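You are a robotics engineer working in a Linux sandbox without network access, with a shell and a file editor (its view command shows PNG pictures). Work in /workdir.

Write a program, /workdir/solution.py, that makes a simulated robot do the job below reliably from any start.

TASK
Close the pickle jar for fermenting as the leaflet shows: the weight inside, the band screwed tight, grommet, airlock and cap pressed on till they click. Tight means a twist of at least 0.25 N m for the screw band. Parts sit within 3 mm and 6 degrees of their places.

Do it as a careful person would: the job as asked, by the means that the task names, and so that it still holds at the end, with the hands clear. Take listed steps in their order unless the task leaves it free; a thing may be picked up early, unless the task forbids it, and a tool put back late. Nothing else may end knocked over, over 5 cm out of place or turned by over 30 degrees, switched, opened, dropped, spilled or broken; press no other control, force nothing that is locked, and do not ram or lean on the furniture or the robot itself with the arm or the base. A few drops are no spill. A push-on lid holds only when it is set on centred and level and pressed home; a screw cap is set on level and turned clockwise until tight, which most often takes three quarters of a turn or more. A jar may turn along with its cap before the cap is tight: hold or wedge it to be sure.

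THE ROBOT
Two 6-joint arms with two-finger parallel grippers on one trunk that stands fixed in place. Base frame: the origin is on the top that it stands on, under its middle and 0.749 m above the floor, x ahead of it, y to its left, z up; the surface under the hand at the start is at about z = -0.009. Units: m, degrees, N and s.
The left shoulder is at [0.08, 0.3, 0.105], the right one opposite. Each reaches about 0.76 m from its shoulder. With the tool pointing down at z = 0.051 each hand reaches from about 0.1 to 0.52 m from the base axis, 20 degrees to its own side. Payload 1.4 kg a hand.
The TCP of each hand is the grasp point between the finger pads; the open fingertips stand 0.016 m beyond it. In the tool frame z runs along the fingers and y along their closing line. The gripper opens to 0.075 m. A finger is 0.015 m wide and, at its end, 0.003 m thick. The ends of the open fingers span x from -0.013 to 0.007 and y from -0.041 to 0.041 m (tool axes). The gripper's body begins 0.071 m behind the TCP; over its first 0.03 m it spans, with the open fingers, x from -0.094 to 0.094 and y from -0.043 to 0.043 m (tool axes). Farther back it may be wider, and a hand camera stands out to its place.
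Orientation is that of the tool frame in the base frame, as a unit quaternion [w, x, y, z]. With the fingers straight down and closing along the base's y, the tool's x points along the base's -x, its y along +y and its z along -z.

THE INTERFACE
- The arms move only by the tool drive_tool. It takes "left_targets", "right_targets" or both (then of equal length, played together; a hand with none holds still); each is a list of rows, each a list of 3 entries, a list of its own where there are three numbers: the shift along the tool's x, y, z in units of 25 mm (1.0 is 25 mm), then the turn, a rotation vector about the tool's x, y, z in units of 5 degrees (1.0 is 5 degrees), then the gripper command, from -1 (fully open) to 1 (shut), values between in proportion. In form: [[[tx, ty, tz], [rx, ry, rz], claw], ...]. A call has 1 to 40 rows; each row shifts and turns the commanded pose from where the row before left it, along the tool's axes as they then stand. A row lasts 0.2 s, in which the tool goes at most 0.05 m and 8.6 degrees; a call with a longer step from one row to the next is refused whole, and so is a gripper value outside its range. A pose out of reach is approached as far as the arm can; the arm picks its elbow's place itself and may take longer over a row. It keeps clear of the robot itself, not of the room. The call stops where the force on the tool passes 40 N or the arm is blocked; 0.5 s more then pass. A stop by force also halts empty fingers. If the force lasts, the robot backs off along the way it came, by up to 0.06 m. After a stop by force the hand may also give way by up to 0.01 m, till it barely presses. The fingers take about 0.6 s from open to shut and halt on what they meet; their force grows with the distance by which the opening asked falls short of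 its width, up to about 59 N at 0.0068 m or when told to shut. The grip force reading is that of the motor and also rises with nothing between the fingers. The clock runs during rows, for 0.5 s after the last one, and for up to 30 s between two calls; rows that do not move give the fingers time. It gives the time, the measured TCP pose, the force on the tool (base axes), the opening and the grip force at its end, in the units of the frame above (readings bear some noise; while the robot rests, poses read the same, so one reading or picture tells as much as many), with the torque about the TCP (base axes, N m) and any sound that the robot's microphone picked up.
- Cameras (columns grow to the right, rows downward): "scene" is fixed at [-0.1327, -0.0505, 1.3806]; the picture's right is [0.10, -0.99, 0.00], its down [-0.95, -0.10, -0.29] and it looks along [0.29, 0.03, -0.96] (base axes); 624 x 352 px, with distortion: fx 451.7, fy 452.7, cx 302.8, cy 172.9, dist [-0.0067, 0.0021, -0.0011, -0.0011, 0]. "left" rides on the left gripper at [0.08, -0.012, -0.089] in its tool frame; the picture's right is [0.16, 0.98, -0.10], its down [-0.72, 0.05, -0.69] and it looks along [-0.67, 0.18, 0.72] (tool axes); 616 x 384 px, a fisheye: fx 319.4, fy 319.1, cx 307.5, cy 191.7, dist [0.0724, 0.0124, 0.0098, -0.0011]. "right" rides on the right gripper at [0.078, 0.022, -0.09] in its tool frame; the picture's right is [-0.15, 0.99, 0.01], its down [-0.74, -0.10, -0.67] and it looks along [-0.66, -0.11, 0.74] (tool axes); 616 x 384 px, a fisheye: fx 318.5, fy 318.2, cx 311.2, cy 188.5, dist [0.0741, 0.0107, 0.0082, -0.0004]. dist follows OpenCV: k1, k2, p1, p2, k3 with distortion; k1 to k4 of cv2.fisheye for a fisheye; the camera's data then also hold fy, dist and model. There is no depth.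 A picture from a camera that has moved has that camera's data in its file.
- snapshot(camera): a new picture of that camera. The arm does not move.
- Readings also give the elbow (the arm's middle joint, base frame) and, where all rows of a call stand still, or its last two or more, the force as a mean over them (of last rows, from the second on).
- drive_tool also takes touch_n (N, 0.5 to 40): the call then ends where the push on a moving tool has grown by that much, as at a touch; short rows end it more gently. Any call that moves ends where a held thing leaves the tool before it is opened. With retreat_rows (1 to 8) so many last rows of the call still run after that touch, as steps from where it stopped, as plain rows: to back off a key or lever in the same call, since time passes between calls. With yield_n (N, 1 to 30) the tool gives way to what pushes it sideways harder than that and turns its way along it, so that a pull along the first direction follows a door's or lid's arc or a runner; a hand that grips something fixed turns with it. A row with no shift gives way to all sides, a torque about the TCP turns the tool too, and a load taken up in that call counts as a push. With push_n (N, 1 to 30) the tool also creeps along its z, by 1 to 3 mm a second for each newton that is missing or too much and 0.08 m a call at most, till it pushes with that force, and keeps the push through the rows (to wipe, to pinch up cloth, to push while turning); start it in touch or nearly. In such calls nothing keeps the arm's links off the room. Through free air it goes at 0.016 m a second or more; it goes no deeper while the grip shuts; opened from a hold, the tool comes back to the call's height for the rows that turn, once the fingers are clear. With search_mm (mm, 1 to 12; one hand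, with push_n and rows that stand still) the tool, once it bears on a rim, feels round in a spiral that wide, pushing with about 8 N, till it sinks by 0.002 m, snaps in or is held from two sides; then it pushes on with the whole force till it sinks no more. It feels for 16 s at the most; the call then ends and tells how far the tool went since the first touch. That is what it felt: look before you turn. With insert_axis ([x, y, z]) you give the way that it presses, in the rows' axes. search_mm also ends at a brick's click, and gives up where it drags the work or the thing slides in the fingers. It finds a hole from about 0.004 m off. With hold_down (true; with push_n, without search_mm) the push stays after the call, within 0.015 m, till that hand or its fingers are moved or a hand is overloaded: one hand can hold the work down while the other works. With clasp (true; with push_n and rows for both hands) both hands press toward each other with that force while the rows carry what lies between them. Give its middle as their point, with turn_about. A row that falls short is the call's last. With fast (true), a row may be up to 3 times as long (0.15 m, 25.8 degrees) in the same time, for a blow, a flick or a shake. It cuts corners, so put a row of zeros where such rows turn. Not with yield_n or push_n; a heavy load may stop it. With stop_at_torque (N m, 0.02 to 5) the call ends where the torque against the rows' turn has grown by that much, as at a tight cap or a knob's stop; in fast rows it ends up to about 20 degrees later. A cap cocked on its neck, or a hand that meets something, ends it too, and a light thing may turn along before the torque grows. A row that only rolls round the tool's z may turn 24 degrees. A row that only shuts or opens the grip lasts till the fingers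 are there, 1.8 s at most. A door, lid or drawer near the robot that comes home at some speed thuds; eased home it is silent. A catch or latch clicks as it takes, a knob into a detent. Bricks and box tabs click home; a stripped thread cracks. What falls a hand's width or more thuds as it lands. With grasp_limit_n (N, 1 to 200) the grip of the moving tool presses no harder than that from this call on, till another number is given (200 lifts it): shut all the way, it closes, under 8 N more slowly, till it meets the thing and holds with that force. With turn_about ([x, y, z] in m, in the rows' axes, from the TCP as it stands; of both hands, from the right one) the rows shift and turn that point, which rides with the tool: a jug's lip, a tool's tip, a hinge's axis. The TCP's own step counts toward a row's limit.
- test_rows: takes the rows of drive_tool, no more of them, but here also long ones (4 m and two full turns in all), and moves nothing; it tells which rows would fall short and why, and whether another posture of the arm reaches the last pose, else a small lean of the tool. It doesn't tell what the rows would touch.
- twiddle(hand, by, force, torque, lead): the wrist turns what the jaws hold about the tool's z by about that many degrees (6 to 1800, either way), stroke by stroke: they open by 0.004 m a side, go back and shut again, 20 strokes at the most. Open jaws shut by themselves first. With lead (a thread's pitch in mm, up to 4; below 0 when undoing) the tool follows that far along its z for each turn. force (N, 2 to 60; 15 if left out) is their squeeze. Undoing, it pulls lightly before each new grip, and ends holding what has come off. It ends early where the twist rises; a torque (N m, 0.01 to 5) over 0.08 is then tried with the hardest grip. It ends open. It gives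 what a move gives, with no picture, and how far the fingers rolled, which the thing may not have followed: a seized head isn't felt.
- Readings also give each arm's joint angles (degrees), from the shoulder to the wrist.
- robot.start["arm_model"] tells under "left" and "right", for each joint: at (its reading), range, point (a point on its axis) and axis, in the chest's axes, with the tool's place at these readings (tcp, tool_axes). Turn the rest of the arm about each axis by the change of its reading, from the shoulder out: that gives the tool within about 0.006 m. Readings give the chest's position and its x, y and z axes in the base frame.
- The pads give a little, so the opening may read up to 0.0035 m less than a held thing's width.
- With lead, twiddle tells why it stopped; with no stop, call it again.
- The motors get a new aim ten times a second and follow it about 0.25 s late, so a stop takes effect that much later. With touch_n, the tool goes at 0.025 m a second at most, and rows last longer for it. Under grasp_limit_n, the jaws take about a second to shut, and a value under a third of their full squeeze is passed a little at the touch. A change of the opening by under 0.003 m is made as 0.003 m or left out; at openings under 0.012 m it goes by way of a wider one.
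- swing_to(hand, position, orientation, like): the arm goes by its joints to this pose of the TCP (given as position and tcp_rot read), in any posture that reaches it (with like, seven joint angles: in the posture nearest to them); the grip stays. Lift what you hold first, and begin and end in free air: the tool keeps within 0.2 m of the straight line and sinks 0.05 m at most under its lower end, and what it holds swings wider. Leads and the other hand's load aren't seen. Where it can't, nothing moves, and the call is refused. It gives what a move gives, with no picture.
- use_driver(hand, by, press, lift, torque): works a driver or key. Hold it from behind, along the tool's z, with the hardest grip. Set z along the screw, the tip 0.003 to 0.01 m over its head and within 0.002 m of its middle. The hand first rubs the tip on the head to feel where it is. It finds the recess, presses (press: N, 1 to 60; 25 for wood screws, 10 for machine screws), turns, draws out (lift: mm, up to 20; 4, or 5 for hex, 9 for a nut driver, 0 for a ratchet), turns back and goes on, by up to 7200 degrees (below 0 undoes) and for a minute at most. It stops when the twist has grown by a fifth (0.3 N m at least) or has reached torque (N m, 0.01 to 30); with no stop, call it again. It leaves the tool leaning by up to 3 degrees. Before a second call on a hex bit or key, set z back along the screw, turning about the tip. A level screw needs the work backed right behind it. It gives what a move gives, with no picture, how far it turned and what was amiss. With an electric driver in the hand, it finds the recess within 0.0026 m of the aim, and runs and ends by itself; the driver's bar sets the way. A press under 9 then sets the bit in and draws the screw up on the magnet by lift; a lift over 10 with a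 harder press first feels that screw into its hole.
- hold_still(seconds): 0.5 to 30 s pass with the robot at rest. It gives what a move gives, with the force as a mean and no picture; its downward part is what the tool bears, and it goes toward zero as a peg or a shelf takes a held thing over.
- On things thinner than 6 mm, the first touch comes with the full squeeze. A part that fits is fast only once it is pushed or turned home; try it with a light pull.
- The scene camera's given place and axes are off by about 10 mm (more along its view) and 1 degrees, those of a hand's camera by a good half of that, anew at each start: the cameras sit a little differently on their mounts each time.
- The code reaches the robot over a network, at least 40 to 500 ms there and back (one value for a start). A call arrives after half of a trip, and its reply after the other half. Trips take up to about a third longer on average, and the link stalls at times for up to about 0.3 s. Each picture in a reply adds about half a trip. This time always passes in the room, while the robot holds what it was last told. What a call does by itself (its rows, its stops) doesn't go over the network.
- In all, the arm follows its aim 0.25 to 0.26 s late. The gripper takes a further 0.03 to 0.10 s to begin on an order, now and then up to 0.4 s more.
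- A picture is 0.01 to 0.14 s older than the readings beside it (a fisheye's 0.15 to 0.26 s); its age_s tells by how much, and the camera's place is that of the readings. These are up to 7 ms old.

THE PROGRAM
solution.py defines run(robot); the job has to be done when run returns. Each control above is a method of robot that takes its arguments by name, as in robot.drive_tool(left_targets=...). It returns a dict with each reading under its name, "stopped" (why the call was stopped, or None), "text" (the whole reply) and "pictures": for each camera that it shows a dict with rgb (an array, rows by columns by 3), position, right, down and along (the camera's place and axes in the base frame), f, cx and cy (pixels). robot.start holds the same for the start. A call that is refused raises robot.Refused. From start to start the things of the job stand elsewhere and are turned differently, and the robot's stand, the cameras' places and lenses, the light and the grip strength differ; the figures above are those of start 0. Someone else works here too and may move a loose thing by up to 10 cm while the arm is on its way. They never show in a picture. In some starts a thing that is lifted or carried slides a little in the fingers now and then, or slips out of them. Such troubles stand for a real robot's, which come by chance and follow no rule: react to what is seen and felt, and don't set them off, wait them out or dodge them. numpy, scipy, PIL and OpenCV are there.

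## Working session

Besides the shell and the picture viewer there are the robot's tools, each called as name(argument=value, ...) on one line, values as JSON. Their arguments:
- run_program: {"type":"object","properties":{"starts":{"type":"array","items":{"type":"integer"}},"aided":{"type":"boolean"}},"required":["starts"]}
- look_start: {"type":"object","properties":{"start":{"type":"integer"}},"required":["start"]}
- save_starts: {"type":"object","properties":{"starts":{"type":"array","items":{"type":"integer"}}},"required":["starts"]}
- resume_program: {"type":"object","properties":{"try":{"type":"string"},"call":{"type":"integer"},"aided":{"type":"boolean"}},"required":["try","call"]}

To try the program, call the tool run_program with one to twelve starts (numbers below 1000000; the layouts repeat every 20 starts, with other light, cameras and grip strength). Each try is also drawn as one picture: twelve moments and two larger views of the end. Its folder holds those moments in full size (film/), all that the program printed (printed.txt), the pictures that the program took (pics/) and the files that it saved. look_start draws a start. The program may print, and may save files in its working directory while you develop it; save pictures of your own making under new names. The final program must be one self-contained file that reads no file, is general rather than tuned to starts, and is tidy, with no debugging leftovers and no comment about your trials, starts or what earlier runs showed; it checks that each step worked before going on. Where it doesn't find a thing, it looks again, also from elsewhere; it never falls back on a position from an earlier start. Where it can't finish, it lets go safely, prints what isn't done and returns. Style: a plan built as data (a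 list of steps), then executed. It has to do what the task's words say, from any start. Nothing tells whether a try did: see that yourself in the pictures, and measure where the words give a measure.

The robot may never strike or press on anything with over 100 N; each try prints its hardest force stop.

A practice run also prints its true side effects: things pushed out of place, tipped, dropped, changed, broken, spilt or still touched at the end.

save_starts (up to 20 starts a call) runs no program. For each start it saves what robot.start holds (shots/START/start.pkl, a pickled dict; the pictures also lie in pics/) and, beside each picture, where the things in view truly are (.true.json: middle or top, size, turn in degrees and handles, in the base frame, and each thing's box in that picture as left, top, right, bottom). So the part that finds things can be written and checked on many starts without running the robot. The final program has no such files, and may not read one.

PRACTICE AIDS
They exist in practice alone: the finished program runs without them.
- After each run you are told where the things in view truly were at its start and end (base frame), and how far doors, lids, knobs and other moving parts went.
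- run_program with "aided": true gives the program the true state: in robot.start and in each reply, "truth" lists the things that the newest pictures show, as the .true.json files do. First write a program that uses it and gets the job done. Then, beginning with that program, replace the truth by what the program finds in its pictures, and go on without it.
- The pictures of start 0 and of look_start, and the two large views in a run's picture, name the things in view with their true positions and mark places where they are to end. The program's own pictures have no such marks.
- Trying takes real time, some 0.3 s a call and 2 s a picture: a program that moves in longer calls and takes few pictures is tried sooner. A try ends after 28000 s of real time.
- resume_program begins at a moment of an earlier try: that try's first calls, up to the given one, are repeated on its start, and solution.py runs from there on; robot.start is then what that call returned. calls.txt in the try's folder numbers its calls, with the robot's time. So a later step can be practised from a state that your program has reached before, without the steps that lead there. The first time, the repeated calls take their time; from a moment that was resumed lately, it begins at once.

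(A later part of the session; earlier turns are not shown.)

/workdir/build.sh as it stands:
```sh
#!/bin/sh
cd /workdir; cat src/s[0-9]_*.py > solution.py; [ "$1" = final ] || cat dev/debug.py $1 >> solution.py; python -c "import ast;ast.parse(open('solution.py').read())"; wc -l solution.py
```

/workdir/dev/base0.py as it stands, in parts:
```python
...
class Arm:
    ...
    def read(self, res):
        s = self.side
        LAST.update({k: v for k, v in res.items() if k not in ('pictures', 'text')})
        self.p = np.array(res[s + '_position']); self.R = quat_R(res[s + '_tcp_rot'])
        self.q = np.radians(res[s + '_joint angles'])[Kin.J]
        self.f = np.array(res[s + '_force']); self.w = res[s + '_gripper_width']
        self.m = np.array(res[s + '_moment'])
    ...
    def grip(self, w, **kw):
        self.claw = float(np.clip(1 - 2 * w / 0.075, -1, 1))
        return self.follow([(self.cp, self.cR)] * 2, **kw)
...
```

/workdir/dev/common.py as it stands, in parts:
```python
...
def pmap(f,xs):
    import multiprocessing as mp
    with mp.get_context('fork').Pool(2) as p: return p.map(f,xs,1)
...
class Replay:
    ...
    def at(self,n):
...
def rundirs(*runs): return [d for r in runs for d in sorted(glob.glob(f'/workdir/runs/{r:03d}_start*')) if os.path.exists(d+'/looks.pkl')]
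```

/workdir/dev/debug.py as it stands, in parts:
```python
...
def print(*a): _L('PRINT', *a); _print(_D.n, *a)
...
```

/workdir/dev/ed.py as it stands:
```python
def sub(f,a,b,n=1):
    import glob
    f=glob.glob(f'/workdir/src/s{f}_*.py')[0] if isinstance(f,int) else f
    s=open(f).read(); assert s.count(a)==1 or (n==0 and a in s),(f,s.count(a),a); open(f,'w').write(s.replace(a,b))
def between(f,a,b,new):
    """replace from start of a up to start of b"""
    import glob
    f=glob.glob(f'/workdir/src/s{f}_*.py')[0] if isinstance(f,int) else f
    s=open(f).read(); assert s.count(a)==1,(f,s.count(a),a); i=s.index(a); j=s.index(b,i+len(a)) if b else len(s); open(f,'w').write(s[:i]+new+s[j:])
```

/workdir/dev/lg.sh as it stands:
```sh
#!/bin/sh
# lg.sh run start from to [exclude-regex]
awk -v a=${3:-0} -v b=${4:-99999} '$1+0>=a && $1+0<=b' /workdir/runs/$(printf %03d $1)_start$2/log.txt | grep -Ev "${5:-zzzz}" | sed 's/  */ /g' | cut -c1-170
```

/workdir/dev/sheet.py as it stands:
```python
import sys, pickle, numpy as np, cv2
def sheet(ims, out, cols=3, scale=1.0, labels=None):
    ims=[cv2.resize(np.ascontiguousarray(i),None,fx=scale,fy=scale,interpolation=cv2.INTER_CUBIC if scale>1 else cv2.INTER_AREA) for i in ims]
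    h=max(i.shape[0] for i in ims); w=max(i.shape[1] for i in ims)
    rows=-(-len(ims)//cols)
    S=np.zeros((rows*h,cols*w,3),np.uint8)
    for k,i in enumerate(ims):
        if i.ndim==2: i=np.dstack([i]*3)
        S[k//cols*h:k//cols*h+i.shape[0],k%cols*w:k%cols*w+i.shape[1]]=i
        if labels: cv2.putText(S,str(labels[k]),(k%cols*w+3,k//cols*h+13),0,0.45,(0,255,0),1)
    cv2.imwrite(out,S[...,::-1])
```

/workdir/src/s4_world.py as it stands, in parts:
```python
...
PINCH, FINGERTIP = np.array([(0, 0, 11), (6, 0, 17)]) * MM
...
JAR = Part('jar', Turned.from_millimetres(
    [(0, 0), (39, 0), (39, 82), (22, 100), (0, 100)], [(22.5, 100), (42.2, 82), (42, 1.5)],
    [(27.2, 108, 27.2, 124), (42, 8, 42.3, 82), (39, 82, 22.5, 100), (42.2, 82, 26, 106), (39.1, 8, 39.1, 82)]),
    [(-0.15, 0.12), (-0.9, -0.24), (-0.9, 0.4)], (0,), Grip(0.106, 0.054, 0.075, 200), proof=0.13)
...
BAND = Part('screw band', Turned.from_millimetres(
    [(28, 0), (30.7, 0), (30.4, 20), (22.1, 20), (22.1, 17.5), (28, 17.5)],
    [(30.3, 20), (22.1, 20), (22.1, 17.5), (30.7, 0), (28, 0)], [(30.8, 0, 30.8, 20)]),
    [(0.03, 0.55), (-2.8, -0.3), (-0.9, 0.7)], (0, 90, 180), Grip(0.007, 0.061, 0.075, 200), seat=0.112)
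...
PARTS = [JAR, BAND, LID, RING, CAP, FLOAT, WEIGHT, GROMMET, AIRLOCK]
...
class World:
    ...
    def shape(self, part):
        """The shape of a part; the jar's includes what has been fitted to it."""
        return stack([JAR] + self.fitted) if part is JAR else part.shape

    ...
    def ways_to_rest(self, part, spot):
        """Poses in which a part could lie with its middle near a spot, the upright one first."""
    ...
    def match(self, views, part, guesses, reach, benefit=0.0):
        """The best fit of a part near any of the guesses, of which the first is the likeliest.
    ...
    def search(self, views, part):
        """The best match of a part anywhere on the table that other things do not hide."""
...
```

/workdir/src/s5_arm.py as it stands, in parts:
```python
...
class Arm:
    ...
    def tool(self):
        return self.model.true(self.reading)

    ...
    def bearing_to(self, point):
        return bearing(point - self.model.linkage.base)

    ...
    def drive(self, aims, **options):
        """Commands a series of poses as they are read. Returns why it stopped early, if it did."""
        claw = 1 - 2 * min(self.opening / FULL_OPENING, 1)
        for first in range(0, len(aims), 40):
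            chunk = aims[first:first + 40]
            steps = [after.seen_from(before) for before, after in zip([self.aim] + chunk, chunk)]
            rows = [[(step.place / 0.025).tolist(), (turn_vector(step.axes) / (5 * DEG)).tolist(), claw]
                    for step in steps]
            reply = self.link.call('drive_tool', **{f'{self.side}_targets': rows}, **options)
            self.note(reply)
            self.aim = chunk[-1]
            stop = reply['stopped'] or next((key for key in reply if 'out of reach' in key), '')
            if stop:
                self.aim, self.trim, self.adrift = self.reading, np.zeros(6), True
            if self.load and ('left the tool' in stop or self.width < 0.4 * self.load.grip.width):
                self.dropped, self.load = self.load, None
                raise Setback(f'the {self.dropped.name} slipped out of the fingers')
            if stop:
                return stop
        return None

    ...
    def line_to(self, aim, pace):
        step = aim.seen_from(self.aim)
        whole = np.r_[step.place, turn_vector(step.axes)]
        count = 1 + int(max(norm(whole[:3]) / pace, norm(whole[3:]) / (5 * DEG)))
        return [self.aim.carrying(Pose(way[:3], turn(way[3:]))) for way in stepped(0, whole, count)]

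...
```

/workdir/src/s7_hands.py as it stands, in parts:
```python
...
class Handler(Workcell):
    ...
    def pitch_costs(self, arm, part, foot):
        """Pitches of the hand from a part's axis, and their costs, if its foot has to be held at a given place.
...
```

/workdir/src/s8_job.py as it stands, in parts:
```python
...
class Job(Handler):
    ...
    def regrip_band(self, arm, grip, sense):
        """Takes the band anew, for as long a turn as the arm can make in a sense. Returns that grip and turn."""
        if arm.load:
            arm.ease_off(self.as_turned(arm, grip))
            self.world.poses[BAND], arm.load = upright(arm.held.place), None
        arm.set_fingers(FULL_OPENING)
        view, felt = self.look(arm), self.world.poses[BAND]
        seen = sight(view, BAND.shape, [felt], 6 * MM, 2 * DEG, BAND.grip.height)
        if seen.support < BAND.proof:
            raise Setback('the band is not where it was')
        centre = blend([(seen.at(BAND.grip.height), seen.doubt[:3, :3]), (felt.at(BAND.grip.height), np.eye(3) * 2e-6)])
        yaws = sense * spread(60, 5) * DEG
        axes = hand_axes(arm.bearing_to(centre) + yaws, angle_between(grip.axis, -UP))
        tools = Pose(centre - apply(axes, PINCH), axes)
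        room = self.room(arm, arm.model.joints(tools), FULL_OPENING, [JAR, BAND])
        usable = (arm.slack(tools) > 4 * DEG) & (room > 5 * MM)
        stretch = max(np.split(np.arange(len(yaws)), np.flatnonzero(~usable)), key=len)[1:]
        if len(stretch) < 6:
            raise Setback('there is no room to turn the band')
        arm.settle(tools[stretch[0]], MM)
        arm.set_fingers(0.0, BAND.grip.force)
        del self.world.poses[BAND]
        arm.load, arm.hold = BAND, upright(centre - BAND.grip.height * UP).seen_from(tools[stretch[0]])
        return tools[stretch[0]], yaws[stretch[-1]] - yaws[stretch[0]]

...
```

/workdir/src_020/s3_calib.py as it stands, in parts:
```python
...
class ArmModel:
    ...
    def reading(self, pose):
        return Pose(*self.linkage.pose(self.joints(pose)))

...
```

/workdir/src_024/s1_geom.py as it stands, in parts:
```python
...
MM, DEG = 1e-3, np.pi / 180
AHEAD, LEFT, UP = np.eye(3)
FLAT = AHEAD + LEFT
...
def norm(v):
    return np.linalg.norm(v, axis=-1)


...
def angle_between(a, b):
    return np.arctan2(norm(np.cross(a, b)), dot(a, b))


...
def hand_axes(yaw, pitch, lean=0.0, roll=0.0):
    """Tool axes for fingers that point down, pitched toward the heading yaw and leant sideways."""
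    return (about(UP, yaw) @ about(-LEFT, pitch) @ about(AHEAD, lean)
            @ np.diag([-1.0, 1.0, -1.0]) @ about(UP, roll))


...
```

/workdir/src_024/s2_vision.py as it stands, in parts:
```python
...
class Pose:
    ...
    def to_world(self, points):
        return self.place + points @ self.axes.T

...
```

```bash
cd /workdir/dev && grep "JT[2-9]" ../runs/024_start82/log.txt ../runs/020_start43/log.txt | sed 's/  */ /g' | cut -c9-190; ./lg.sh 24 82 312 345 'sight|blend'
```

```text
024_start82/log.txt: 311 l n8 (256 21 142) e(-0.4 3.8 6.6) F(-6 6 20) Mz0.02 w60.8 me(-7.1 7.5 -3.9) t0.6 T(1 -1 3) t2 y-109/-20 JT2
024_start82/log.txt: 312 l n3 (257 21 145) e(0.6 3.3 3.3) F(-6 5 15) Mz0.04 w60.8 me(-6.0 7.0 -1.6) t0.6 T(2 -2 3) t3 y-109/-20 JT3
024_start82/log.txt: 313 l n3 (257 21 147) e(0.7 3.1 2.7) F(-5 5 13) Mz0.01 w60.8 me(-6.0 6.8 0.2) t0.6 T(2 -1 3) t3 y-109/-20 JT3
024_start82/log.txt: 314 l n3 (257 20 147) e(0.9 2.6 1.4) F(-4 5 9) Mz-0.02 w60.8 me(-5.8 6.4 0.6) t0.5 T(2 -2 3) t3 y-109/-20 JT3
024_start82/log.txt: 315 l n3 (258 20 147) e(1.4 2.6 0.9) F(-4 5 9) Mz0.02 w60.8 me(-5.3 6.4 0.6) t0.6 T(2 -2 3) t3 y-109/-20 JT3
024_start82/log.txt: 327 l n4 (251 31 142) e(-5.7 8.5 -2.1) F(-7 8 20) Mz0.02 w60.3 me(-12.7 17.8 -4.6) t2.4 T(1 -1 3) t2 y-139/-50 JT2
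024_start82/log.txt: 328 l n3 (254 30 142) e(-2.7 6.9 1.1) F(-7 6 23) Mz0.00 w60.3 me(-9.4 15.9 -4.2) t1.7 T(2 -2 3) t3 y-139/-50 JT3
024_start82/log.txt: 329 l n3 (254 29 142) e(-2.6 6.6 1.0) F(-7 7 20) Mz0.06 w60.3 me(-9.3 15.6 -4.1) t1.7 T(3 -2 3) t3 y-139/-50 JT3
024_start82/log.txt: 330 l n3 (254 29 142) e(-2.1 6.1 1.0) F(-7 7 20) Mz0.02 w60.3 me(-8.8 15.1 -4.0) t1.8 T(3 -2 3) t3 y-139/-50 JT3
024_start82/log.txt: 331 l n3 (255 28 142) e(-1.5 5.7 0.9) F(-7 8 19) Mz0.03 w60.3 me(-8.2 14.7 -4.0) t1.8 T(3 -2 4) t4 y-139/-50 JT4
024_start82/log.txt: 332 l n4 (255 29 142) e(7.4 -3.9 8.5) F(-5 4 22) Mz0.08 w60.3 me(-8.6 15.1 -4.6) t1.7 T(3 -2 4) t3 y-139/-50 JT3
024_start82/log.txt: 333 l n3 (254 30 139) e(13.3 -9.5 12.1) F(-5 4 24) Mz0.02 w60.3 me(-9.6 16.8 -7.1) t1.9 T(3 -2 3) t3 y-139/-50 JT3
024_start82/log.txt: 334 l n3 (253 31 138) e(18.4 -14.4 15.9) F(-5 3 27) Mz0.06 w60.3 me(-10.1 18.0 -8.1) t2.2 T(4 -2 3) t3 y-139/-50 JT3
024_start82/log.txt: 335 l n3 (252 32 138) e(21.7 -18.7 18.6) F(-5 5 26) Mz0.04 w60.3 me(-11.4 18.7 -8.9) t2.2 T(3 -1 3) t3 y-139/-50 JT3
024_start82/log.txt: 336 l n3 (251 33 137) e(25.4 -22.8 21.2) F(-6 5 30) Mz0.11 w60.3 me(-12.3 19.7 -9.7) t2.4 T(2 -2 3) t2 y-139/-50 JT2
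024_start82/log.txt: 338 l n8 (260 24 142) e(3.3 1.0 8.3) F(-6 7 22) Mz0.05 w60.5 me(-3.3 9.6 -4.5) t1.3 T(5 -5 6) t6 y-145/-55 JT6
024_start82/log.txt: 339 l n3 (261 22 146) e(4.3 -1.3 5.1) F(-4 5 14) Mz0.05 w60.5 me(-2.2 7.3 -0.3) t1.5 T(5 -5 6) t7 y-145/-55 JT7
024_start82/log.txt: 340 l n3 (262 22 147) e(5.4 -1.5 2.1) F(-2 3 6) Mz0.04 w60.5 me(-1.0 7.1 0.8) t1.4 T(6 -5 6) t7 y-145/-55 JT7
020_start43/log.txt: 560 r n5 (256 78 222) e(3.9 8.4 2.0) F(-3 -6 -6) Mz0.01 w38.0 me(3.2 6.1 13.4) t0.5 T(-1 -2 23) t72 JT7
020_start43/log.txt: 561 r n3 (251 66 217) e(1.0 1.6 -2.0) F(2 4 3) Mz-0.05 w38.0 me(-2.5 -6.3 8.8) t1.8 T(-4 -9 17) t70 JT3
020_start43/log.txt: 562 r n3 (253 69 221) e(1.5 0.2 -0.4) F(-3 -5 -4) Mz-0.01 w38.0 me(-0.2 -2.7 13.1) t0.7 T(-3 -7 21) t71 JT4
020_start43/log.txt: 563 r n3 (249 64 218) e(-2.3 -6.2 -3.1) F(1 1 3) Mz0.00 w38.0 me(-4.1 -7.6 9.9) t1.8 T(-6 -10 18) t70 JT2
020_start43/log.txt: 564 r n3 (252 68 215) e(-2.6 -8.1 -4.2) F(1 3 5) Mz-0.02 w38.0 me(-1.3 -3.7 6.9) t1.1 T(-5 -8 15) t70 JT3
020_start43/log.txt: 565 r n3 (253 72 215) e(-2.1 -6.1 -2.5) F(-2 -3 -2) Mz0.02 w38.0 me(-0.3 0.0 6.4) t0.7 T(-4 -6 15) t71 JT5
020_start43/log.txt: 566 r n3 (252 70 211) e(-3.2 -8.0 -4.2) F(2 4 4) Mz0.03 w38.0 me(-1.1 -1.4 3.0) t1.1 T(-4 -7 11) t70 JT4
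020_start43/log.txt: 567 r n3 (252 70 210) e(-3.5 -8.4 -3.1) F(-2 -4 -2) Mz-0.01 w38.0 me(-1.0 -1.4 2.1) t1.1 T(-4 -7 10) t70 JT4
020_start43/log.txt: 568 r n3 (253 72 208) e(-3.7 -7.8 -3.4) F(-1 -2 0) Mz0.04 w38.0 me(-0.5 0.4 -0.1) t0.9 T(-4 -6 8) t70 JT5
020_start43/log.txt: 569 r n3 (254 73 205) e(-3.1 -7.0 -4.8) F(2 3 4) Mz0.03 w38.0 me(0.3 0.8 -3.5) t1.1 T(-4 -6 5) t70 JT5
020_start43/log.txt: 569 LOWERED -3.4 T(-4 -6 5) t70 JT5
020_start43/log.txt: 570 r n4 (254 73 220) e(-3.0 -6.0 -3.0) F(-3 -7 -4) Mz-0.02 w38.0 me(0.6 1.8 11.6) t0.1 T(-3 -5 20) t71 JT5
020_start43/log.txt: 571 r n3 (253 73 220) e(-3.0 -5.4 -2.7) F(-3 -6 -4) Mz0.00 w38.0 me(0.0 1.5 12.0) t0.2 T(-3 -5 20) t71 JT5
020_start43/log.txt: 572 r n3 (252 71 220) e(-3.7 -5.7 -3.3) F(0 1 2) Mz0.04 w38.0 me(-0.9 -0.4 11.6) t0.6 T(-3 -6 19) t71 JT4
020_start43/log.txt: 573 r n3 (253 71 220) e(-3.9 -6.5 -3.5) F(0 1 1) Mz-0.01 w38.0 me(-0.5 -1.2 11.8) t0.5 T(-4 -7 20) t71 JT4
020_start43/log.txt: 574 r n3 (252 71 220) e(-4.4 -6.7 -4.1) F(2 4 5) Mz0.00 w38.0 me(-0.7 -0.6 11.3) t0.1 T(-4 -6 19) t71 JT4
020_start43/log.txt: 575 r n3 (254 71 218) e(-3.6 -6.7 -3.3) F(-1 -2 -0) Mz-0.01 w38.0 me(0.4 -0.3 10.0) t0.1 T(-3 -6 18) t71 JT4
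020_start43/log.txt: 576 r n3 (254 72 215) e(-3.1 -6.2 -4.5) F(2 4 5) Mz0.02 w38.0 me(0.6 0.1 6.8) t0.1 T(-4 -6 15) t71 JT5
020_start43/log.txt: 577 r n3 (251 68 212) e(-3.7 -5.7 -4.7) F(2 4 5) Mz0.01 w38.0 me(-2.4 -4.2 3.3) t1.0 T(-5 -9 11) t70 JT3
020_start43/log.txt: 578 r n3 (250 66 210) e(-4.6 -7.0 -4.0) F(2 4 4) Mz0.04 w38.0 me(-3.4 -5.6 2.1) t1.3 T(-5 -10 10) t70 JT2
020_start43/log.txt: 579 r n3 (250 66 208) e(-4.6 -7.3 -4.3) F(2 4 4) Mz0.01 w38.0 me(-3.2 -5.6 -0.1) t1.4 T(-5 -10 8) t70 JT2
020_start43/log.txt: 580 r n3 (250 65 206) e(-4.6 -8.3 -4.8) F(2 3 4) Mz0.01 w38.0 me(-3.4 -6.9 -2.7) t1.5 T(-6 -10 5) t70 JT2
020_start43/log.txt: 580 LOWERED -2.6 T(-6 -10 5) t70 JT2
020_start43/log.txt: 581 r n4 (250 68 222) e(-3.6 -3.8 -2.1) F(-3 -6 -4) Mz0.08 w38.0 me(-2.9 -3.7 13.3) t0.6 T(-5 -9 22) t71 JT3
020_start43/log.txt: 582 r n3 (253 72 221) e(-4.0 -5.9 -3.2) F(-2 -4 -2) Mz0.03 w38.0 me(-0.2 0.6 12.8) t0.2 T(-3 -7 21) t71 JT4
020_start43/log.txt: 583 r n3 (253 72 220) e(-4.2 -5.1 -3.9) F(2 3 4) Mz0.03 w38.0 me(-0.4 0.7 11.4) t0.1 T(-3 -7 20) t71 JT4
020_start43/log.txt: 584 r n3 (254 72 220) e(-3.7 -4.8 -3.9) F(1 2 3) Mz0.00 w38.0 me(0.4 0.2 11.8) t0.1 T(-3 -7 20) t71 JT4
020_start43/log.txt: 585 r n3 (254 72 221) e(-2.9 -4.6 -2.5) F(-3 -5 -3) Mz-0.03 w38.0 me(0.8 0.1 13.3) t0.3 T(-3 -6 21) t72 JT4
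020_start43/log.txt: 586 r n3 (252 70 218) e(-3.9 -5.5 -3.8) F(2 4 5) Mz-0.02 w38.0 me(-1.0 -1.2 10.2) t0.2 T(-4 -7 18) t71 JT4
020_start43/log.txt: 587 r n3 (252 70 217) e(-4.0 -6.3 -3.4) F(2 3 5) Mz-0.03 w38.0 me(-1.0 -2.1 8.4) t0.3 T(-4 -8 16) t71 JT3
020_start43/log.txt: 588 r n3 (253 70 216) e(-3.8 -6.6 -2.3) F(0 -0 1) Mz-0.03 w38.0 me(-0.3 -1.4 7.5) t0.2 T(-4 -7 16) t71 JT4
020_start43/log.txt: 589 r n3 (253 71 214) e(-3.6 -6.9 -2.5) F(1 3 4) Mz-0.03 w38.0 me(0.3 -0.4 5.5) t0.2 T(-3 -7 13) t71 JT4
020_start43/log.txt: 590 r n3 (254 71 210) e(-3.1 -7.1 -3.9) F(2 4 4) Mz-0.03 w38.0 me(0.5 -0.6 2.1) t0.3 T(-3 -7 10) t71 JT4
020_start43/log.txt: 591 r n3 (253 71 208) e(-3.5 -7.0 -3.8) F(2 4 5) Mz-0.02 w38.0 me(-0.4 -0.4 0.2) t0.3 T(-3 -7 8) t71 JT4
020_start43/log.txt: 592 r n3 (253 71 206) e(-3.5 -6.3 -3.5) F(-1 -1 -1) Mz0.06 w38.0 me(-0.6 -0.3 -1.8) t0.2 T(-3 -7 7) t71 JT4
020_start43/log.txt: 592 LOWERED -1.8 T(-3 -7 7) t71 JT4
020_start43/log.txt: 593 r n4 (254 74 221) e(-1.9 -4.9 -2.1) F(-3 -5 -4) Mz-0.01 w38.0 me(1.3 2.0 12.5) t0.4 T(-3 -6 21) t72 JT5
020_start43/log.txt: 594 r n3 (253 70 218) e(-3.4 -7.3 -4.5) F(2 4 4) Mz-0.01 w38.0 me(-0.5 -1.9 10.3) t0.2 T(-4 -7 18) t71 JT3
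020_start43/log.txt: 595 r n3 (253 73 222) e(-2.5 -4.7 -2.2) F(-3 -6 -5) Mz0.03 w38.0 me(0.1 1.2 13.8) t0.6 T(-3 -6 22) t72 JT4
020_start43/log.txt: 596 r n3 (251 70 220) e(-4.0 -4.7 -3.2) F(2 3 4) Mz0.03 w38.0 me(-2.0 -1.2 11.4) t0.2 T(-4 -7 19) t71 JT3
020_start43/log.txt: 597 r n3 (252 70 220) e(-4.1 -5.0 -3.7) F(1 2 2) Mz0.03 w38.0 me(-1.1 -1.9 11.4) t0.2 T(-4 -7 19) t71 JT3
020_start43/log.txt: 598 r n3 (253 68 217) e(-3.7 -7.2 -4.5) F(2 4 5) Mz0.00 w38.0 me(-0.6 -4.1 8.6) t0.6 T(-4 -9 16) t70 JT3
020_start43/log.txt: 599 r n3 (253 68 216) e(-2.9 -7.3 -2.9) F(0 1 3) Mz0.02 w38.0 me(-0.5 -3.6 8.0) t0.6 T(-4 -9 16) t70 JT3
020_start43/log.txt: 600 r n3 (253 69 213) e(-3.4 -7.7 -4.5) F(2 3 4) Mz0.03 w38.0 me(-0.6 -3.1 4.8) t0.9 T(-4 -8 13) t70 JT3
020_start43/log.txt: 601 r n3 (253 71 212) e(-3.3 -6.5 -3.7) F(0 -0 1) Mz-0.03 w38.0 me(-0.7 -1.1 3.5) t0.6 T(-3 -8 12) t70 JT4
020_start43/log.txt: 602 r n3 (252 69 209) e(-3.8 -7.6 -5.1) F(2 4 4) Mz0.01 w38.0 me(-1.3 -2.6 0.3) t1.0 T(-4 -9 8) t70 JT3
020_start43/log.txt: 603 r n3 (252 69 206) e(-4.2 -7.9 -5.1) F(2 4 5) Mz0.01 w38.0 me(-1.6 -2.8 -1.8) t1.0 T(-4 -8 6) t70 JT3
020_start43/log.txt: 603 LOWERED -1.8 T(-4 -8 6) t70 JT3
020_start43/log.txt: 604 r n3 (253 72 219) e(-2.6 -4.9 -4.5) F(-3 -6 -4) Mz0.03 w38.0 me(-0.2 0.1 10.7) t0.6 T(-3 -7 19) t70 JT4
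020_start43/log.txt: 605 r n3 (253 71 219) e(-3.5 -6.4 -4.7) F(-1 -2 -1) Mz-0.03 w38.0 me(-0.0 -0.3 11.0) t0.6 T(-3 -7 19) t70 JT4
020_start43/log.txt: 606 r n3 (252 70 219) e(-4.1 -6.6 -5.3) F(3 4 4) Mz0.00 w38.0 me(-0.9 -1.6 11.2) t0.1 T(-3 -8 19) t71 JT3
020_start43/log.txt: 607 r n3 (254 71 221) e(-2.9 -5.7 -4.1) F(-3 -6 -4) Mz-0.05 w38.0 me(0.7 -0.5 13.0) t0.3 T(-3 -7 21) t71 JT4
020_start43/log.txt: 608 r n3 (253 70 220) e(-2.7 -5.8 -4.0) F(2 3 4) Mz0.01 w38.0 me(-0.0 -1.3 12.2) t0.1 T(-3 -8 20) t71 JT3
020_start43/log.txt: 609 r n3 (253 69 218) e(-2.7 -6.9 -4.8) F(2 5 5) Mz-0.01 w38.0 me(-0.1 -2.5 9.7) t0.3 T(-4 -9 17) t71 JT3
020_start43/log.txt: 610 r n3 (252 69 216) e(-3.3 -7.1 -4.9) F(2 4 4) Mz0.02 w38.0 me(-1.2 -2.8 7.5) t0.4 T(-4 -9 15) t71 JT3
020_start43/log.txt: 611 r n3 (252 70 215) e(-3.9 -6.7 -3.2) F(1 0 3) Mz-0.02 w38.0 me(-1.2 -1.2 7.3) t0.1 T(-3 -8 15) t71 JT3
020_start43/log.txt: 612 r n3 (252 70 212) e(-4.0 -7.3 -5.0) F(2 4 4) Mz0.01 w38.0 me(-1.1 -1.6 3.6) t0.3 T(-3 -8 11) t71 JT3
020_start43/log.txt: 613 r n3 (252 68 210) e(-4.6 -8.8 -4.4) F(2 4 5) Mz0.00 w38.0 me(-1.5 -3.2 2.1) t0.3 T(-4 -10 10) t71 JT3
020_start43/log.txt: 614 r n3 (252 70 210) e(-4.4 -7.9 -3.0) F(-0 -1 2) Mz0.02 w38.0 me(-0.8 -1.6 1.5) t0.2 T(-3 -8 10) t71 JT3
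020_start43/log.txt: 615 r n3 (252 71 208) e(-4.7 -8.0 -2.7) F(1 2 3) Mz0.01 w38.0 me(-0.7 -1.1 -0.0) t0.2 T(-3 -8 8) t71 JT3
020_start43/log.txt: 616 r n3 (254 71 205) e(-3.5 -7.6 -4.0) F(2 4 4) Mz-0.01 w38.0 me(0.5 -1.0 -3.3) t0.4 T(-3 -8 4) t71 JT4
020_start43/log.txt: 616 LOWERED -3.3 T(-3 -8 4) t71 JT4
020_start43/log.txt: 617 r n4 (255 74 220) e(-2.9 -4.8 -3.6) F(-3 -7 -5) Mz0.00 w38.0 me(1.6 2.1 12.3) t0.5 T(-2 -6 21) t71 JT4
020_start43/log.txt: 618 r n3 (253 72 220) e(-3.6 -5.9 -4.5) F(0 0 0) Mz-0.01 w38.0 me(-0.3 0.0 11.7) t0.1 T(-3 -8 20) t71 JT4
020_start43/log.txt: 619 r n3 (252 70 219) e(-4.3 -6.5 -5.1) F(3 4 4) Mz-0.01 w38.0 me(-1.3 -2.0 11.3) t0.2 T(-4 -9 19) t71 JT3
020_start43/log.txt: 620 r n3 (253 70 222) e(-3.7 -5.9 -2.8) F(-3 -5 -4) Mz0.00 w38.0 me(-0.0 -1.1 14.2) t0.3 T(-3 -8 22) t71 JT3
020_start43/log.txt: 621 r n3 (252 69 219) e(-4.7 -6.6 -4.2) F(2 4 4) Mz0.04 w38.0 me(-1.4 -2.4 11.0) t0.3 T(-4 -9 19) t71 JT3
020_start43/log.txt: 622 r n3 (252 69 218) e(-5.5 -7.0 -3.4) F(2 3 4) Mz0.04 w38.0 me(-1.6 -2.4 9.7) t0.4 T(-4 -9 18) t71 JT3
020_start43/log.txt: 623 r n3 (252 69 215) e(-5.6 -7.7 -4.1) F(2 4 4) Mz-0.01 w38.0 me(-1.1 -3.0 7.1) t0.5 T(-4 -9 15) t70 JT3
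020_start43/log.txt: 624 r n3 (252 70 214) e(-5.7 -7.3 -3.9) F(2 4 5) Mz0.02 w38.0 me(-0.9 -1.8 5.4) t0.5 T(-3 -9 13) t70 JT3
020_start43/log.txt: 625 r n3 (253 70 212) e(-4.4 -6.8 -3.1) F(-1 -1 0) Mz-0.01 w38.0 me(0.2 -2.1 3.8) t0.3 T(-3 -8 12) t70 JT3
020_start43/log.txt: 626 r n3 (253 70 212) e(-4.4 -7.6 -1.8) F(-1 -1 2) Mz0.01 w38.0 me(0.1 -1.8 3.4) t0.3 T(-3 -9 12) t71 JT3
020_start43/log.txt: 627 r n3 (253 70 207) e(-4.8 -7.5 -4.4) F(2 4 4) Mz0.01 w38.0 me(-0.2 -1.7 -1.2) t0.4 T(-3 -9 7) t70 JT3
020_start43/log.txt: 627 LOWERED -1.2 T(-3 -9 7) t70 JT3
020_start43/log.txt: 628 r n4 (254 71 220) e(-3.5 -6.3 -3.7) F(-4 -6 -4) Mz-0.05 w38.0 me(1.3 -0.3 12.1) t0.4 T(-2 -7 20) t71 JT4
020_start43/log.txt: 629 r n3 (256 75 221) e(-2.8 -6.0 -2.9) F(-4 -6 -5) Mz-0.01 w38.0 me(3.2 3.7 13.0) t0.6 T(-1 -5 21) t71 JT5
020_start43/log.txt: 630 r n3 (254 74 219) e(-3.7 -6.3 -4.5) F(3 4 4) Mz0.03 w38.0 me(0.7 2.1 10.7) t0.2 T(-1 -7 18) t71 JT4
020_start43/log.txt: 631 r n3 (255 74 219) e(-3.3 -5.8 -5.3) F(-2 -4 -3) Mz0.00 w38.0 me(1.4 2.6 10.9) t0.1 T(-1 -7 19) t71 JT4
020_start43/log.txt: 632 r n3 (255 75 222) e(-2.7 -4.4 -3.4) F(-4 -7 -5) Mz0.00 w38.0 me(1.8 3.7 13.5) t0.3 T(-2 -6 22) t71 JT5
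020_start43/log.txt: 633 r n3 (253 71 218) e(-3.9 -7.2 -5.6) F(2 4 5) Mz-0.03 w38.0 me(-0.0 -0.6 9.8) t0.6 T(-3 -8 17) t70 JT3
020_start43/log.txt: 634 r n3 (254 75 218) e(-3.0 -4.7 -3.1) F(-3 -5 -4) Mz0.07 w38.0 me(1.1 2.8 10.0) t0.5 T(-1 -6 18) t70 JT4
020_start43/log.txt: 635 r n3 (254 72 215) e(-3.4 -7.8 -4.9) F(2 4 5) Mz0.00 w38.0 me(1.0 0.3 6.7) t1.2 T(-2 -7 14) t70 JT4
020_start43/log.txt: 636 r n3 (253 72 213) e(-3.9 -7.9 -4.8) F(3 4 5) Mz-0.02 w38.0 me(-0.0 0.0 4.6) t1.3 T(-2 -8 12) t69 JT3
020_start43/log.txt: 637 r n3 (254 73 213) e(-3.8 -8.0 -3.2) F(-0 -1 1) Mz0.02 w38.0 me(0.9 1.6 4.3) t1.0 T(-1 -7 12) t70 JT4
020_start43/log.txt: 638 r n3 (254 74 208) e(-4.4 -8.2 -5.7) F(2 4 5) Mz0.00 w38.0 me(0.7 2.1 0.2) t1.3 T(-1 -7 8) t69 JT4
020_start43/log.txt: 639 r n3 (254 73 207) e(-4.4 -8.3 -4.9) F(3 5 5) Mz0.04 w38.0 me(0.6 1.3 -1.1) t1.3 T(-2 -8 7) t69 JT4
020_start43/log.txt: 639 LOWERED -1.0 T(-2 -8 7) t69 JT4
020_start43/log.txt: 640 r n3 (256 77 220) e(-1.9 -4.2 -3.1) F(-3 -6 -4) Mz-0.01 w38.0 me(3.0 5.4 12.3) t0.2 T(0 -5 20) t71 JT5
020_start43/log.txt: 641 r n3 (253 72 218) e(-2.8 -6.8 -6.1) F(3 4 5) Mz0.02 w38.0 me(-0.2 0.1 9.9) t0.9 T(-2 -8 18) t70 JT3
020_start43/log.txt: 642 r n3 (251 71 219) e(-3.6 -6.9 -7.0) F(1 1 1) Mz-0.01 w38.0 me(-2.1 -1.2 10.9) t0.5 T(-3 -9 18) t70 JT3
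020_start43/log.txt: 643 r n3 (252 70 221) e(-2.6 -7.0 -5.9) F(2 4 4) Mz-0.03 w38.0 me(-0.7 -1.1 12.9) t0.3 T(-3 -9 20) t71 JT3
020_start43/log.txt: 644 r n3 (252 70 222) e(-2.7 -7.0 -4.2) F(-0 -1 -0) Mz0.02 w38.0 me(-1.5 -1.1 13.8) t0.3 T(-3 -9 22) t71 JT3
020_start43/log.txt: 645 r n3 (251 69 218) e(-2.8 -8.1 -6.6) F(2 4 4) Mz-0.01 w38.0 me(-1.7 -2.3 9.8) t0.1 T(-3 -10 18) t71 JT2
020_start43/log.txt: 646 r n3 (252 71 218) e(-2.5 -7.0 -4.8) F(1 1 2) Mz-0.02 w38.0 me(-1.7 -1.0 9.4) t0.1 T(-3 -9 17) t71 JT3
020_start43/log.txt: 647 r n3 (251 70 215) e(-3.1 -8.0 -5.9) F(2 4 5) Mz0.01 w38.0 me(-2.1 -1.7 6.6) t0.5 T(-3 -10 15) t70 JT2
020_start43/log.txt: 648 r n3 (251 70 213) e(-3.4 -7.9 -5.5) F(2 3 4) Mz0.04 w38.0 me(-2.4 -1.8 4.8) t0.5 T(-4 -10 13) t70 JT2
020_start43/log.txt: 649 r n3 (251 71 212) e(-3.8 -7.7 -4.3) F(1 0 2) Mz0.02 w38.0 me(-2.0 -0.7 4.1) t0.3 T(-3 -9 13) t70 JT3
020_start43/log.txt: 650 r n3 (251 70 210) e(-4.4 -8.4 -4.6) F(2 2 3) Mz0.02 w38.0 me(-2.6 -1.5 1.8) t0.5 T(-4 -10 10) t70 JT2
020_start43/log.txt: 651 r n3 (252 71 210) e(-3.9 -7.9 -3.0) F(1 1 3) Mz0.05 w38.0 me(-1.5 -0.7 1.5) t0.4 T(-3 -10 10) t70 JT3
020_start43/log.txt: 652 r n3 (252 70 206) e(-3.9 -8.9 -4.7) F(2 4 4) Mz0.01 w38.0 me(-1.5 -1.8 -2.1) t0.6 T(-3 -9 6) t70 JT2
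020_start43/log.txt: 652 LOWERED -2.1 T(-3 -9 6) t70 JT2
020_start43/log.txt: 653 r n4 (254 75 221) e(-2.9 -4.8 -3.6) F(-3 -6 -4) Mz0.02 w38.0 me(1.1 3.9 12.7) t0.6 T(-2 -6 21) t71 JT4
020_start43/log.txt: 654 r n3 (254 72 219) e(-2.5 -4.7 -4.6) F(2 4 4) Mz0.02 w38.0 me(0.6 0.7 11.2) t0.1 T(-3 -7 19) t71 JT3
020_start43/log.txt: 655 r n3 (254 71 220) e(-2.2 -5.1 -4.6) F(-2 -3 -2) Mz-0.04 w38.0 me(0.4 -0.2 11.9) t0.1 T(-2 -8 20) t71 JT3
020_start43/log.txt: 656 r n3 (252 69 218) e(-3.5 -7.4 -5.0) F(0 1 3) Mz0.01 w38.0 me(-1.0 -2.7 9.5) t0.6 T(-4 -10 17) t70 JT2
020_start43/log.txt: 657 r n3 (253 70 216) e(-3.6 -7.7 -4.3) F(0 0 2) Mz0.01 w38.0 me(-0.5 -1.3 8.2) t0.6 T(-3 -10 16) t70 JT3
020_start43/log.txt: 658 r n3 (253 71 214) e(-3.8 -7.7 -5.1) F(2 3 4) Mz-0.01 w38.0 me(-0.5 -0.6 5.5) t0.7 T(-3 -9 13) t70 JT3
020_start43/log.txt: 659 r n3 (253 70 213) e(-3.3 -7.6 -3.3) F(1 3 3) Mz-0.01 w38.0 me(-0.5 -1.7 5.0) t1.0 T(-3 -10 13) t70 JT2
020_start43/log.txt: 660 r n3 (252 70 210) e(-4.1 -8.5 -4.6) F(1 3 5) Mz0.03 w38.0 me(-0.9 -1.8 2.0) t1.1 T(-3 -10 10) t69 JT2
020_start43/log.txt: 661 r n3 (252 70 208) e(-4.3 -8.3 -4.1) F(2 4 5) Mz0.02 w38.0 me(-1.2 -1.8 0.2) t1.3 T(-3 -10 8) t69 JT2
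020_start43/log.txt: 662 r n3 (253 71 207) e(-4.3 -8.5 -4.0) F(1 1 3) Mz0.00 w38.0 me(-0.6 -1.2 -1.7) t1.1 T(-3 -9 6) t69 JT3
020_start43/log.txt: 662 LOWERED -1.6 T(-3 -9 6) t69 JT3
020_start43/log.txt: 663 r n2 (253 71 207) e(-4.3 -8.5 -4.0) F(1 2 4) Mz0.01 w38.0 me(-0.6 -1.2 -1.7) t1.1 T(-3 -9 6) t69 JT3
020_start43/log.txt: 664 r n3 (253 73 204) e(-4.7 -8.0 -5.2) F(1 0 2) Mz0.00 w38.0 me(-0.0 1.2 -3.8) t0.8 T(-3 -8 4) t70 JT3
020_start43/log.txt: 665 r n3 (253 71 203) e(-4.7 -8.6 -4.4) F(2 4 5) Mz0.03 w38.0 me(-0.3 -0.8 -4.9) t0.8 T(-3 -10 3) t70 JT3
020_start43/log.txt: 666 r n3 (252 68 200) e(-4.5 -8.7 -5.2) F(1 4 4) Mz0.03 w38.0 me(-1.5 -3.6 -8.2) t1.5 T(-4 -11 0) t69 JT2
020_start43/log.txt: 667 r n3 (253 70 199) e(-4.5 -9.0 -4.1) F(-3 -5 -2) Mz-0.02 w38.0 me(-0.6 -1.8 -8.9) t1.2 T(-3 -10 0) t69 JT2
020_start43/log.txt: 668 r n3 (254 73 198) e(-4.3 -8.1 -3.9) F(-0 0 3) Mz-0.05 w38.0 me(0.5 1.2 -10.3) t0.8 T(-3 -8 -2) t70 JT4
020_start43/log.txt: 669 r n3 (254 73 197) e(-3.8 -6.8 -2.3) F(2 3 7) Mz0.00 w38.0 me(0.2 1.1 -10.9) t0.5 T(-4 -8 -2) t70 JT4
020_start43/log.txt: 670 r n3 (252 71 196) e(-3.6 -4.6 0.0) F(1 1 8) Mz-0.02 w38.0 me(-1.5 -0.6 -11.7) t0.6 T(-4 -10 -3) t70 JT3
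020_start43/log.txt: 671 r n3 (251 70 196) e(-4.3 -4.5 1.3) F(0 1 9) Mz-0.03 w38.0 me(-2.8 -1.6 -12.7) t0.9 T(-4 -11 -3) t70 JT3
020_start43/log.txt: 672 r n3 (250 68 195) e(-4.6 -5.3 2.8) F(-3 -4 6) Mz-0.02 w38.0 me(-3.7 -3.3 -13.4) t1.0 T(-5 -12 -4) t70 JT2
020_start43/log.txt: 673 r n3 (251 71 195) e(-4.4 -5.5 4.2) F(-1 -2 11) Mz-0.02 w38.0 me(-2.1 -0.7 -13.3) t0.5 T(-4 -10 -4) t71 JT3
020_start43/log.txt: 676 r n4 (251 72 193) e(-6.2 -7.8 -1.4) F(-4 -7 2) Mz0.01 w38.0 me(-1.9 0.5 -15.0) t0.6 T(-4 -10 -5) t76 JT4
 312 l n3 (257 21 145) e(0.6 3.3 3.3) F(-6 5 15) Mz0.04 w60.8 me(-6.0 7.0 -1.6) t0.6 T(2 -2 3) t3 y-109/-20 JT3
 313 l n3 (257 21 147) e(0.7 3.1 2.7) F(-5 5 13) Mz0.01 w60.8 me(-6.0 6.8 0.2) t0.6 T(2 -1 3) t3 y-109/-20 JT3
 314 l n3 (257 20 147) e(0.9 2.6 1.4) F(-4 5 9) Mz-0.02 w60.8 me(-5.8 6.4 0.6) t0.5 T(2 -2 3) t3 y-109/-20 JT3
 315 l n3 (258 20 147) e(1.4 2.6 0.9) F(-4 5 9) Mz0.02 w60.8 me(-5.3 6.4 0.6) t0.6 T(2 -2 3) t3 y-109/-20 JT3
 316 l n2 (258 20 149) e(2.0 2.8 2.6) F(-1 -0 -0) Mz-0.03 w74.9 T(0 0 1) t0 y-109/-20
 318 l n8 (252 22 141) e(-4.2 2.1 -6.7) F(-0 2 -1) Mz-0.04 w74.9 T(0 0 1) t0 y-109/-20
 319 l n3 (256 19 147) e(-3.1 1.6 -6.3) F(0 1 -0) Mz0.01 w74.9 T(0 0 1) t0 y-109/-20
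 320 l n2 (257 20 147) e(-2.1 2.4 -6.6) F(0 -0 0) Mz-0.03 w60.3 T(0 0 1) t0 y-109/-20
 320 twist
 321 l n4 (254 21 145) e(10.1 -3.1 4.5) F(2 -4 13) Mz0.10 w60.3 me(-8.9 10.5 -1.3) t0.8 T(0 1 2) t1 y-110/-20 JT1
 322 l n4 (253 23 143) e(18.7 -6.0 9.6) F(1 -3 20) Mz0.06 w60.3 me(-10.0 11.8 -3.2) t1.1 T(0 1 2) t1 y-110/-21 JT1
 323 l n3 (253 24 143) e(22.2 -6.5 12.2) F(1 -3 20) Mz0.06 w60.3 me(-10.0 12.9 -3.1) t1.1 T(-1 0 2) t1 y-110/-21 JT1
 324 l n3 (252 23 142) e(21.4 -7.2 12.5) F(1 -1 21) Mz0.06 w60.3 me(-10.8 12.3 -4.3) t1.4 T(0 1 2) t1 y-110/-21 JT1
 325 l n3 (251 23 141) e(21.1 -6.7 13.2) F(1 -3 24) Mz0.02 w60.3 me(-11.2 12.7 -5.1) t1.5 T(-1 1 2) t1 y-110/-21 JT1
 326 ! drive_tool {'stopped': 'stopped in row 11 (left hand): the torque grew by the amount asked; the commanded pose is now the measured one'}
 326 l n37 (248 35 145) e(0.0 0.0 0.0) F(-5 5 13) Mz-0.03 w60.3 me(-15.9 21.2 -1.7) t1.9 T(0 -1 1) t0 y-139/-50
 327 l n4 (251 31 142) e(-5.7 8.5 -2.1) F(-7 8 20) Mz0.02 w60.3 me(-12.7 17.8 -4.6) t2.4 T(1 -1 3) t2 y-139/-50 JT2
 328 l n3 (254 30 142) e(-2.7 6.9 1.1) F(-7 6 23) Mz0.00 w60.3 me(-9.4 15.9 -4.2) t1.7 T(2 -2 3) t3 y-139/-50 JT3
 329 l n3 (254 29 142) e(-2.6 6.6 1.0) F(-7 7 20) Mz0.06 w60.3 me(-9.3 15.6 -4.1) t1.7 T(3 -2 3) t3 y-139/-50 JT3
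 330 l n3 (254 29 142) e(-2.1 6.1 1.0) F(-7 7 20) Mz0.02 w60.3 me(-8.8 15.1 -4.0) t1.8 T(3 -2 3) t3 y-139/-50 JT3
 331 l n3 (255 28 142) e(-1.5 5.7 0.9) F(-7 8 19) Mz0.03 w60.3 me(-8.2 14.7 -4.0) t1.8 T(3 -2 4) t4 y-139/-50 JT4
 331 twist
 332 l n4 (255 29 142) e(7.4 -3.9 8.5) F(-5 4 22) Mz0.08 w60.3 me(-8.6 15.1 -4.6) t1.7 T(3 -2 4) t3 y-139/-50 JT3
 333 l n3 (254 30 139) e(13.3 -9.5 12.1) F(-5 4 24) Mz0.02 w60.3 me(-9.6 16.8 -7.1) t1.9 T(3 -2 3) t3 y-139/-50 JT3
 334 l n3 (253 31 138) e(18.4 -14.4 15.9) F(-5 3 27) Mz0.06 w60.3 me(-10.1 18.0 -8.1) t2.2 T(4 -2 3) t3 y-139/-50 JT3
 335 l n3 (252 32 138) e(21.7 -18.7 18.6) F(-5 5 26) Mz0.04 w60.3 me(-11.4 18.7 -8.9) t2.2 T(3 -1 3) t3 y-139/-50 JT3
 336 l n3 (251 33 137) e(25.4 -22.8 21.2) F(-6 5 30) Mz0.11 w60.3 me(-12.3 19.7 -9.7) t2.4 T(2 -2 3) t2 y-139/-50 JT2
 337 l n6 (248 39 135) e(32.1 -35.1 24.4) F(-3 -0 35) Mz0.45 w60.5 me(-16.5 24.7 -12.3) t3.7 T(0 0 0) t0 y-146/-55
 337 let_go
 338 l n8 (260 24 142) e(3.3 1.0 8.3) F(-6 7 22) Mz0.05 w60.5 me(-3.3 9.6 -4.5) t1.3 T(5 -5 6) t6 y-145/-55 JT6
 339 l n3 (261 22 146) e(4.3 -1.3 5.1) F(-4 5 14) Mz0.05 w60.5 me(-2.2 7.3 -0.3) t1.5 T(5 -5 6) t7 y-145/-55 JT7
 340 l n3 (262 22 147) e(5.4 -1.5 2.1) F(-2 3 6) Mz0.04 w60.5 me(-1.0 7.1 0.8) t1.4 T(6 -5 6) t7 y-145/-55 JT7
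 341 l n2 (256 25 141) e(-1.3 1.8 -3.7) F(-0 1 2) Mz-0.02 w70.4 T(0 0 1) t0 y-146/-55
 342 l n6 (255 26 157) e(-2.3 2.1 -6.5) F(-1 3 -2) Mz-0.02 w70.4 T(0 0 1) t0 y-146/-55
 343 l n5 (241 35 180) e(-1.7 0.4 -7.5) F(1 0 -2) Mz-0.05 w70.4 T(0 0 1) t0 y-146/-55
 343 inspect
 345 l n4 (229 50 202) e(2.1 0.2 -0.4) F(-1 -1 -2) Mz0.06 w75.0 T(0 0 1) t0 y-146/-55
 345 watch left True q(-57 104 -89 21 6 -9) d0.19
```

```bash
cd /workdir/dev && cat > t22.py <<'E'
import pickle,glob,re,numpy as np,sys
out=[]
for r in sys.argv[1:]:
  for d in sorted(glob.glob(f'/workdir/runs/{int(r):03d}_*')):
    log=open(d+'/log.txt').read(); m=re.search(r'(\d+) === screw',log); m2=re.search(r'(\d+) === press the grommet',log)
    if not m2: continue
    rec=pickle.load(open(d+'/rec.pkl','rb')); P=[];T=[];M=[];F=[]
    for n,kw,res in rec[int(m[1]):int(m2[1])]:
        if isinstance(res,str): continue
        for t in res.get('truth',[]):
            if t['name']=='pickle jar': P.append(t['centre'][:2]); T.append(t['tilt'])
        for s in('left','right'):
            if s+'_targets' in kw: M.append(res[s+'_moment'][2]); F.append(np.linalg.norm(res[s+'_force']))
    p=re.search(r'PRESENTED screw band (\w) p(\d+)',log)
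    out.append(f"{d.split('start')[1]}:{p[1]}{p[2]} w{np.linalg.norm(np.subtract(P[-1],P[0]))*1e3:.0f} t{max(T)} M{max(M):.2f} F{max(F):.0f} n{log.count(' twist')}")
print(' | '.join(out))
E
python t22.py 20 22 24
```

```text
31:l11 w4 t1 M0.53 F31 n8 | 34:l23 w5 t1 M0.54 F30 n8 | 35:l12 w3 t0 M0.54 F28 n8 | 42:l30 w5 t1 M0.44 F29 n8 | 43:l10 w0 t1 M0.52 F28 n8 | 44:l10 w0 t1 M0.54 F27 n8 | 45:l26 w3 t1 M0.50 F32 n8 | 47:r28 w2 t1 M0.47 F27 n8 | 48:l10 w4 t1 M0.43 F28 n8 | 50:l10 w1 t1 M0.46 F30 n8 | 56:l12 w1 t1 M0.52 F29 n8 | 42:l34 w5 t1 M0.42 F28 n8 | 43:l10 w2 t0 M0.41 F29 n8 | 44:l10 w1 t1 M0.48 F28 n8 | 61:l10 w1 t1 M0.56 F31 n8 | 72:l12 w4 t1 M0.47 F27 n8 | 74:l14 w2 t1 M0.48 F27 n8 | 75:l22 w1 t1 M1.22 F30 n11 | 77:l12 w1 t1 M0.54 F28 n8 | 78:l18 w2 t1 M0.46 F29 n9 | 79:l10 w5 t0 M0.56 F29 n8 | 80:l6 w1 t0 M0.53 F27 n8 | 82:l37 w27 t7 M0.45 F36 n10 | 84:l12 w1 t0 M0.53 F30 n8 | 85:l25 w6 t1 M0.62 F29 n8 | 86:l14 w1 t0 M0.56 F29 n8 | 87:r38 w6 t2 M0.44 F28 n8 | 90:l10 w4 t1 M0.53 F29 n8 | 91:l10 w2 t0 M0.49 F27 n8 | 93:l20 w2 t1 M0.49 F29 n10 | 94:l23 w6 t1 M0.48 F30 n8 | 95:l12 w3 t1 M0.45 F27 n8 | 97:l14 w3 t1 M0.53 F29 n8
```

```bash
cd /workdir/dev && cat > e.py <<'E'
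from ed import *
sub(8,"""        axes = hand_axes(arm.bearing_to(centre) + yaws, angle_between(grip.axis, -UP))
""","""        pitch = min([angle_between(grip.axis, -UP), *self.pitch_costs(arm, BAND, centre)[0]])
        axes = hand_axes(arm.bearing_to(centre) + yaws, pitch)
""")
sub(5,"""        if stop:
            self.drive(self.line_to(aims[max(0""","""        if self.load is not JAR and norm(self.force) > 9 and norm(self.reading.place - self.aim.place) > 8 * MM:
            stop = 'the hand bears on something'
        if stop:
            self.drive(self.line_to(aims[max(0""")
E
python e.py; cat > t23.py <<'E'
exec(open('common.py').read())
# false-positive check of confirm: single close views matched against every part that is NOT there
def one(d):
    R=Replay(d); J=R.job; out=[]; rng=np.random.default_rng(0)
    Ls=[L for L in R.looks if L['caller']=='examine']
    for L in Ls[::3]:
        v=R.at(L); a=v.arm; W=J.world
        q=min(W.poses,key=lambda p:norm(W.poses[p].at(p.grip.height)-a.tool.to_world(PINCH+.045*UP)))
        m=W.poses[q].at(q.shape.middle)*FLAT
        for p in PARTS:
            s=W.match([v],p,W.ways_to_rest(p,m),.014).support/p.proof
            out.append((p is q,s,p.name,q.name))
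    return out
O=sum(pmap(one,rundirs(24)),[])
print('true',sorted((round(s,1),p) for t,s,p,q in O if t)[:8]); print('false',sorted((round(s,1),p,q) for t,s,p,q in O if not t)[::-1][:12])
E
python t23.py | sed 's/np.float64//g'
```

```text
true [(0.0, 'airlock cap'), ((0.7), 'sealing ring'), ((1.6), 'airlock float'), ((1.8), 'jar'), ((1.8), 'screw band'), ((1.8), 'screw band'), ((2.0), 'grommet'), ((2.0), 'grommet')]
false [((1.6), 'jar', 'airlock cap'), ((1.1), 'airlock', 'vented lid'), ((1.0), 'sealing ring', 'airlock cap'), ((1.0), 'sealing ring', 'airlock cap'), ((0.9), 'airlock cap', 'sealing ring'), ((0.9), 'airlock', 'vented lid'), ((0.9), 'airlock', 'vented lid'), ((0.9), 'airlock', 'vented lid'), ((0.8), 'sealing ring', 'airlock cap'), ((0.8), 'grommet', 'screw band'), ((0.8), 'airlock cap', 'sealing ring'), ((0.8), 'airlock cap', 'sealing ring')]
```

```bash
cd /workdir && ./build.sh dev/inject.py && rm -rf src_027 && cp -r src src_027
```

```text
2253 solution.py
```

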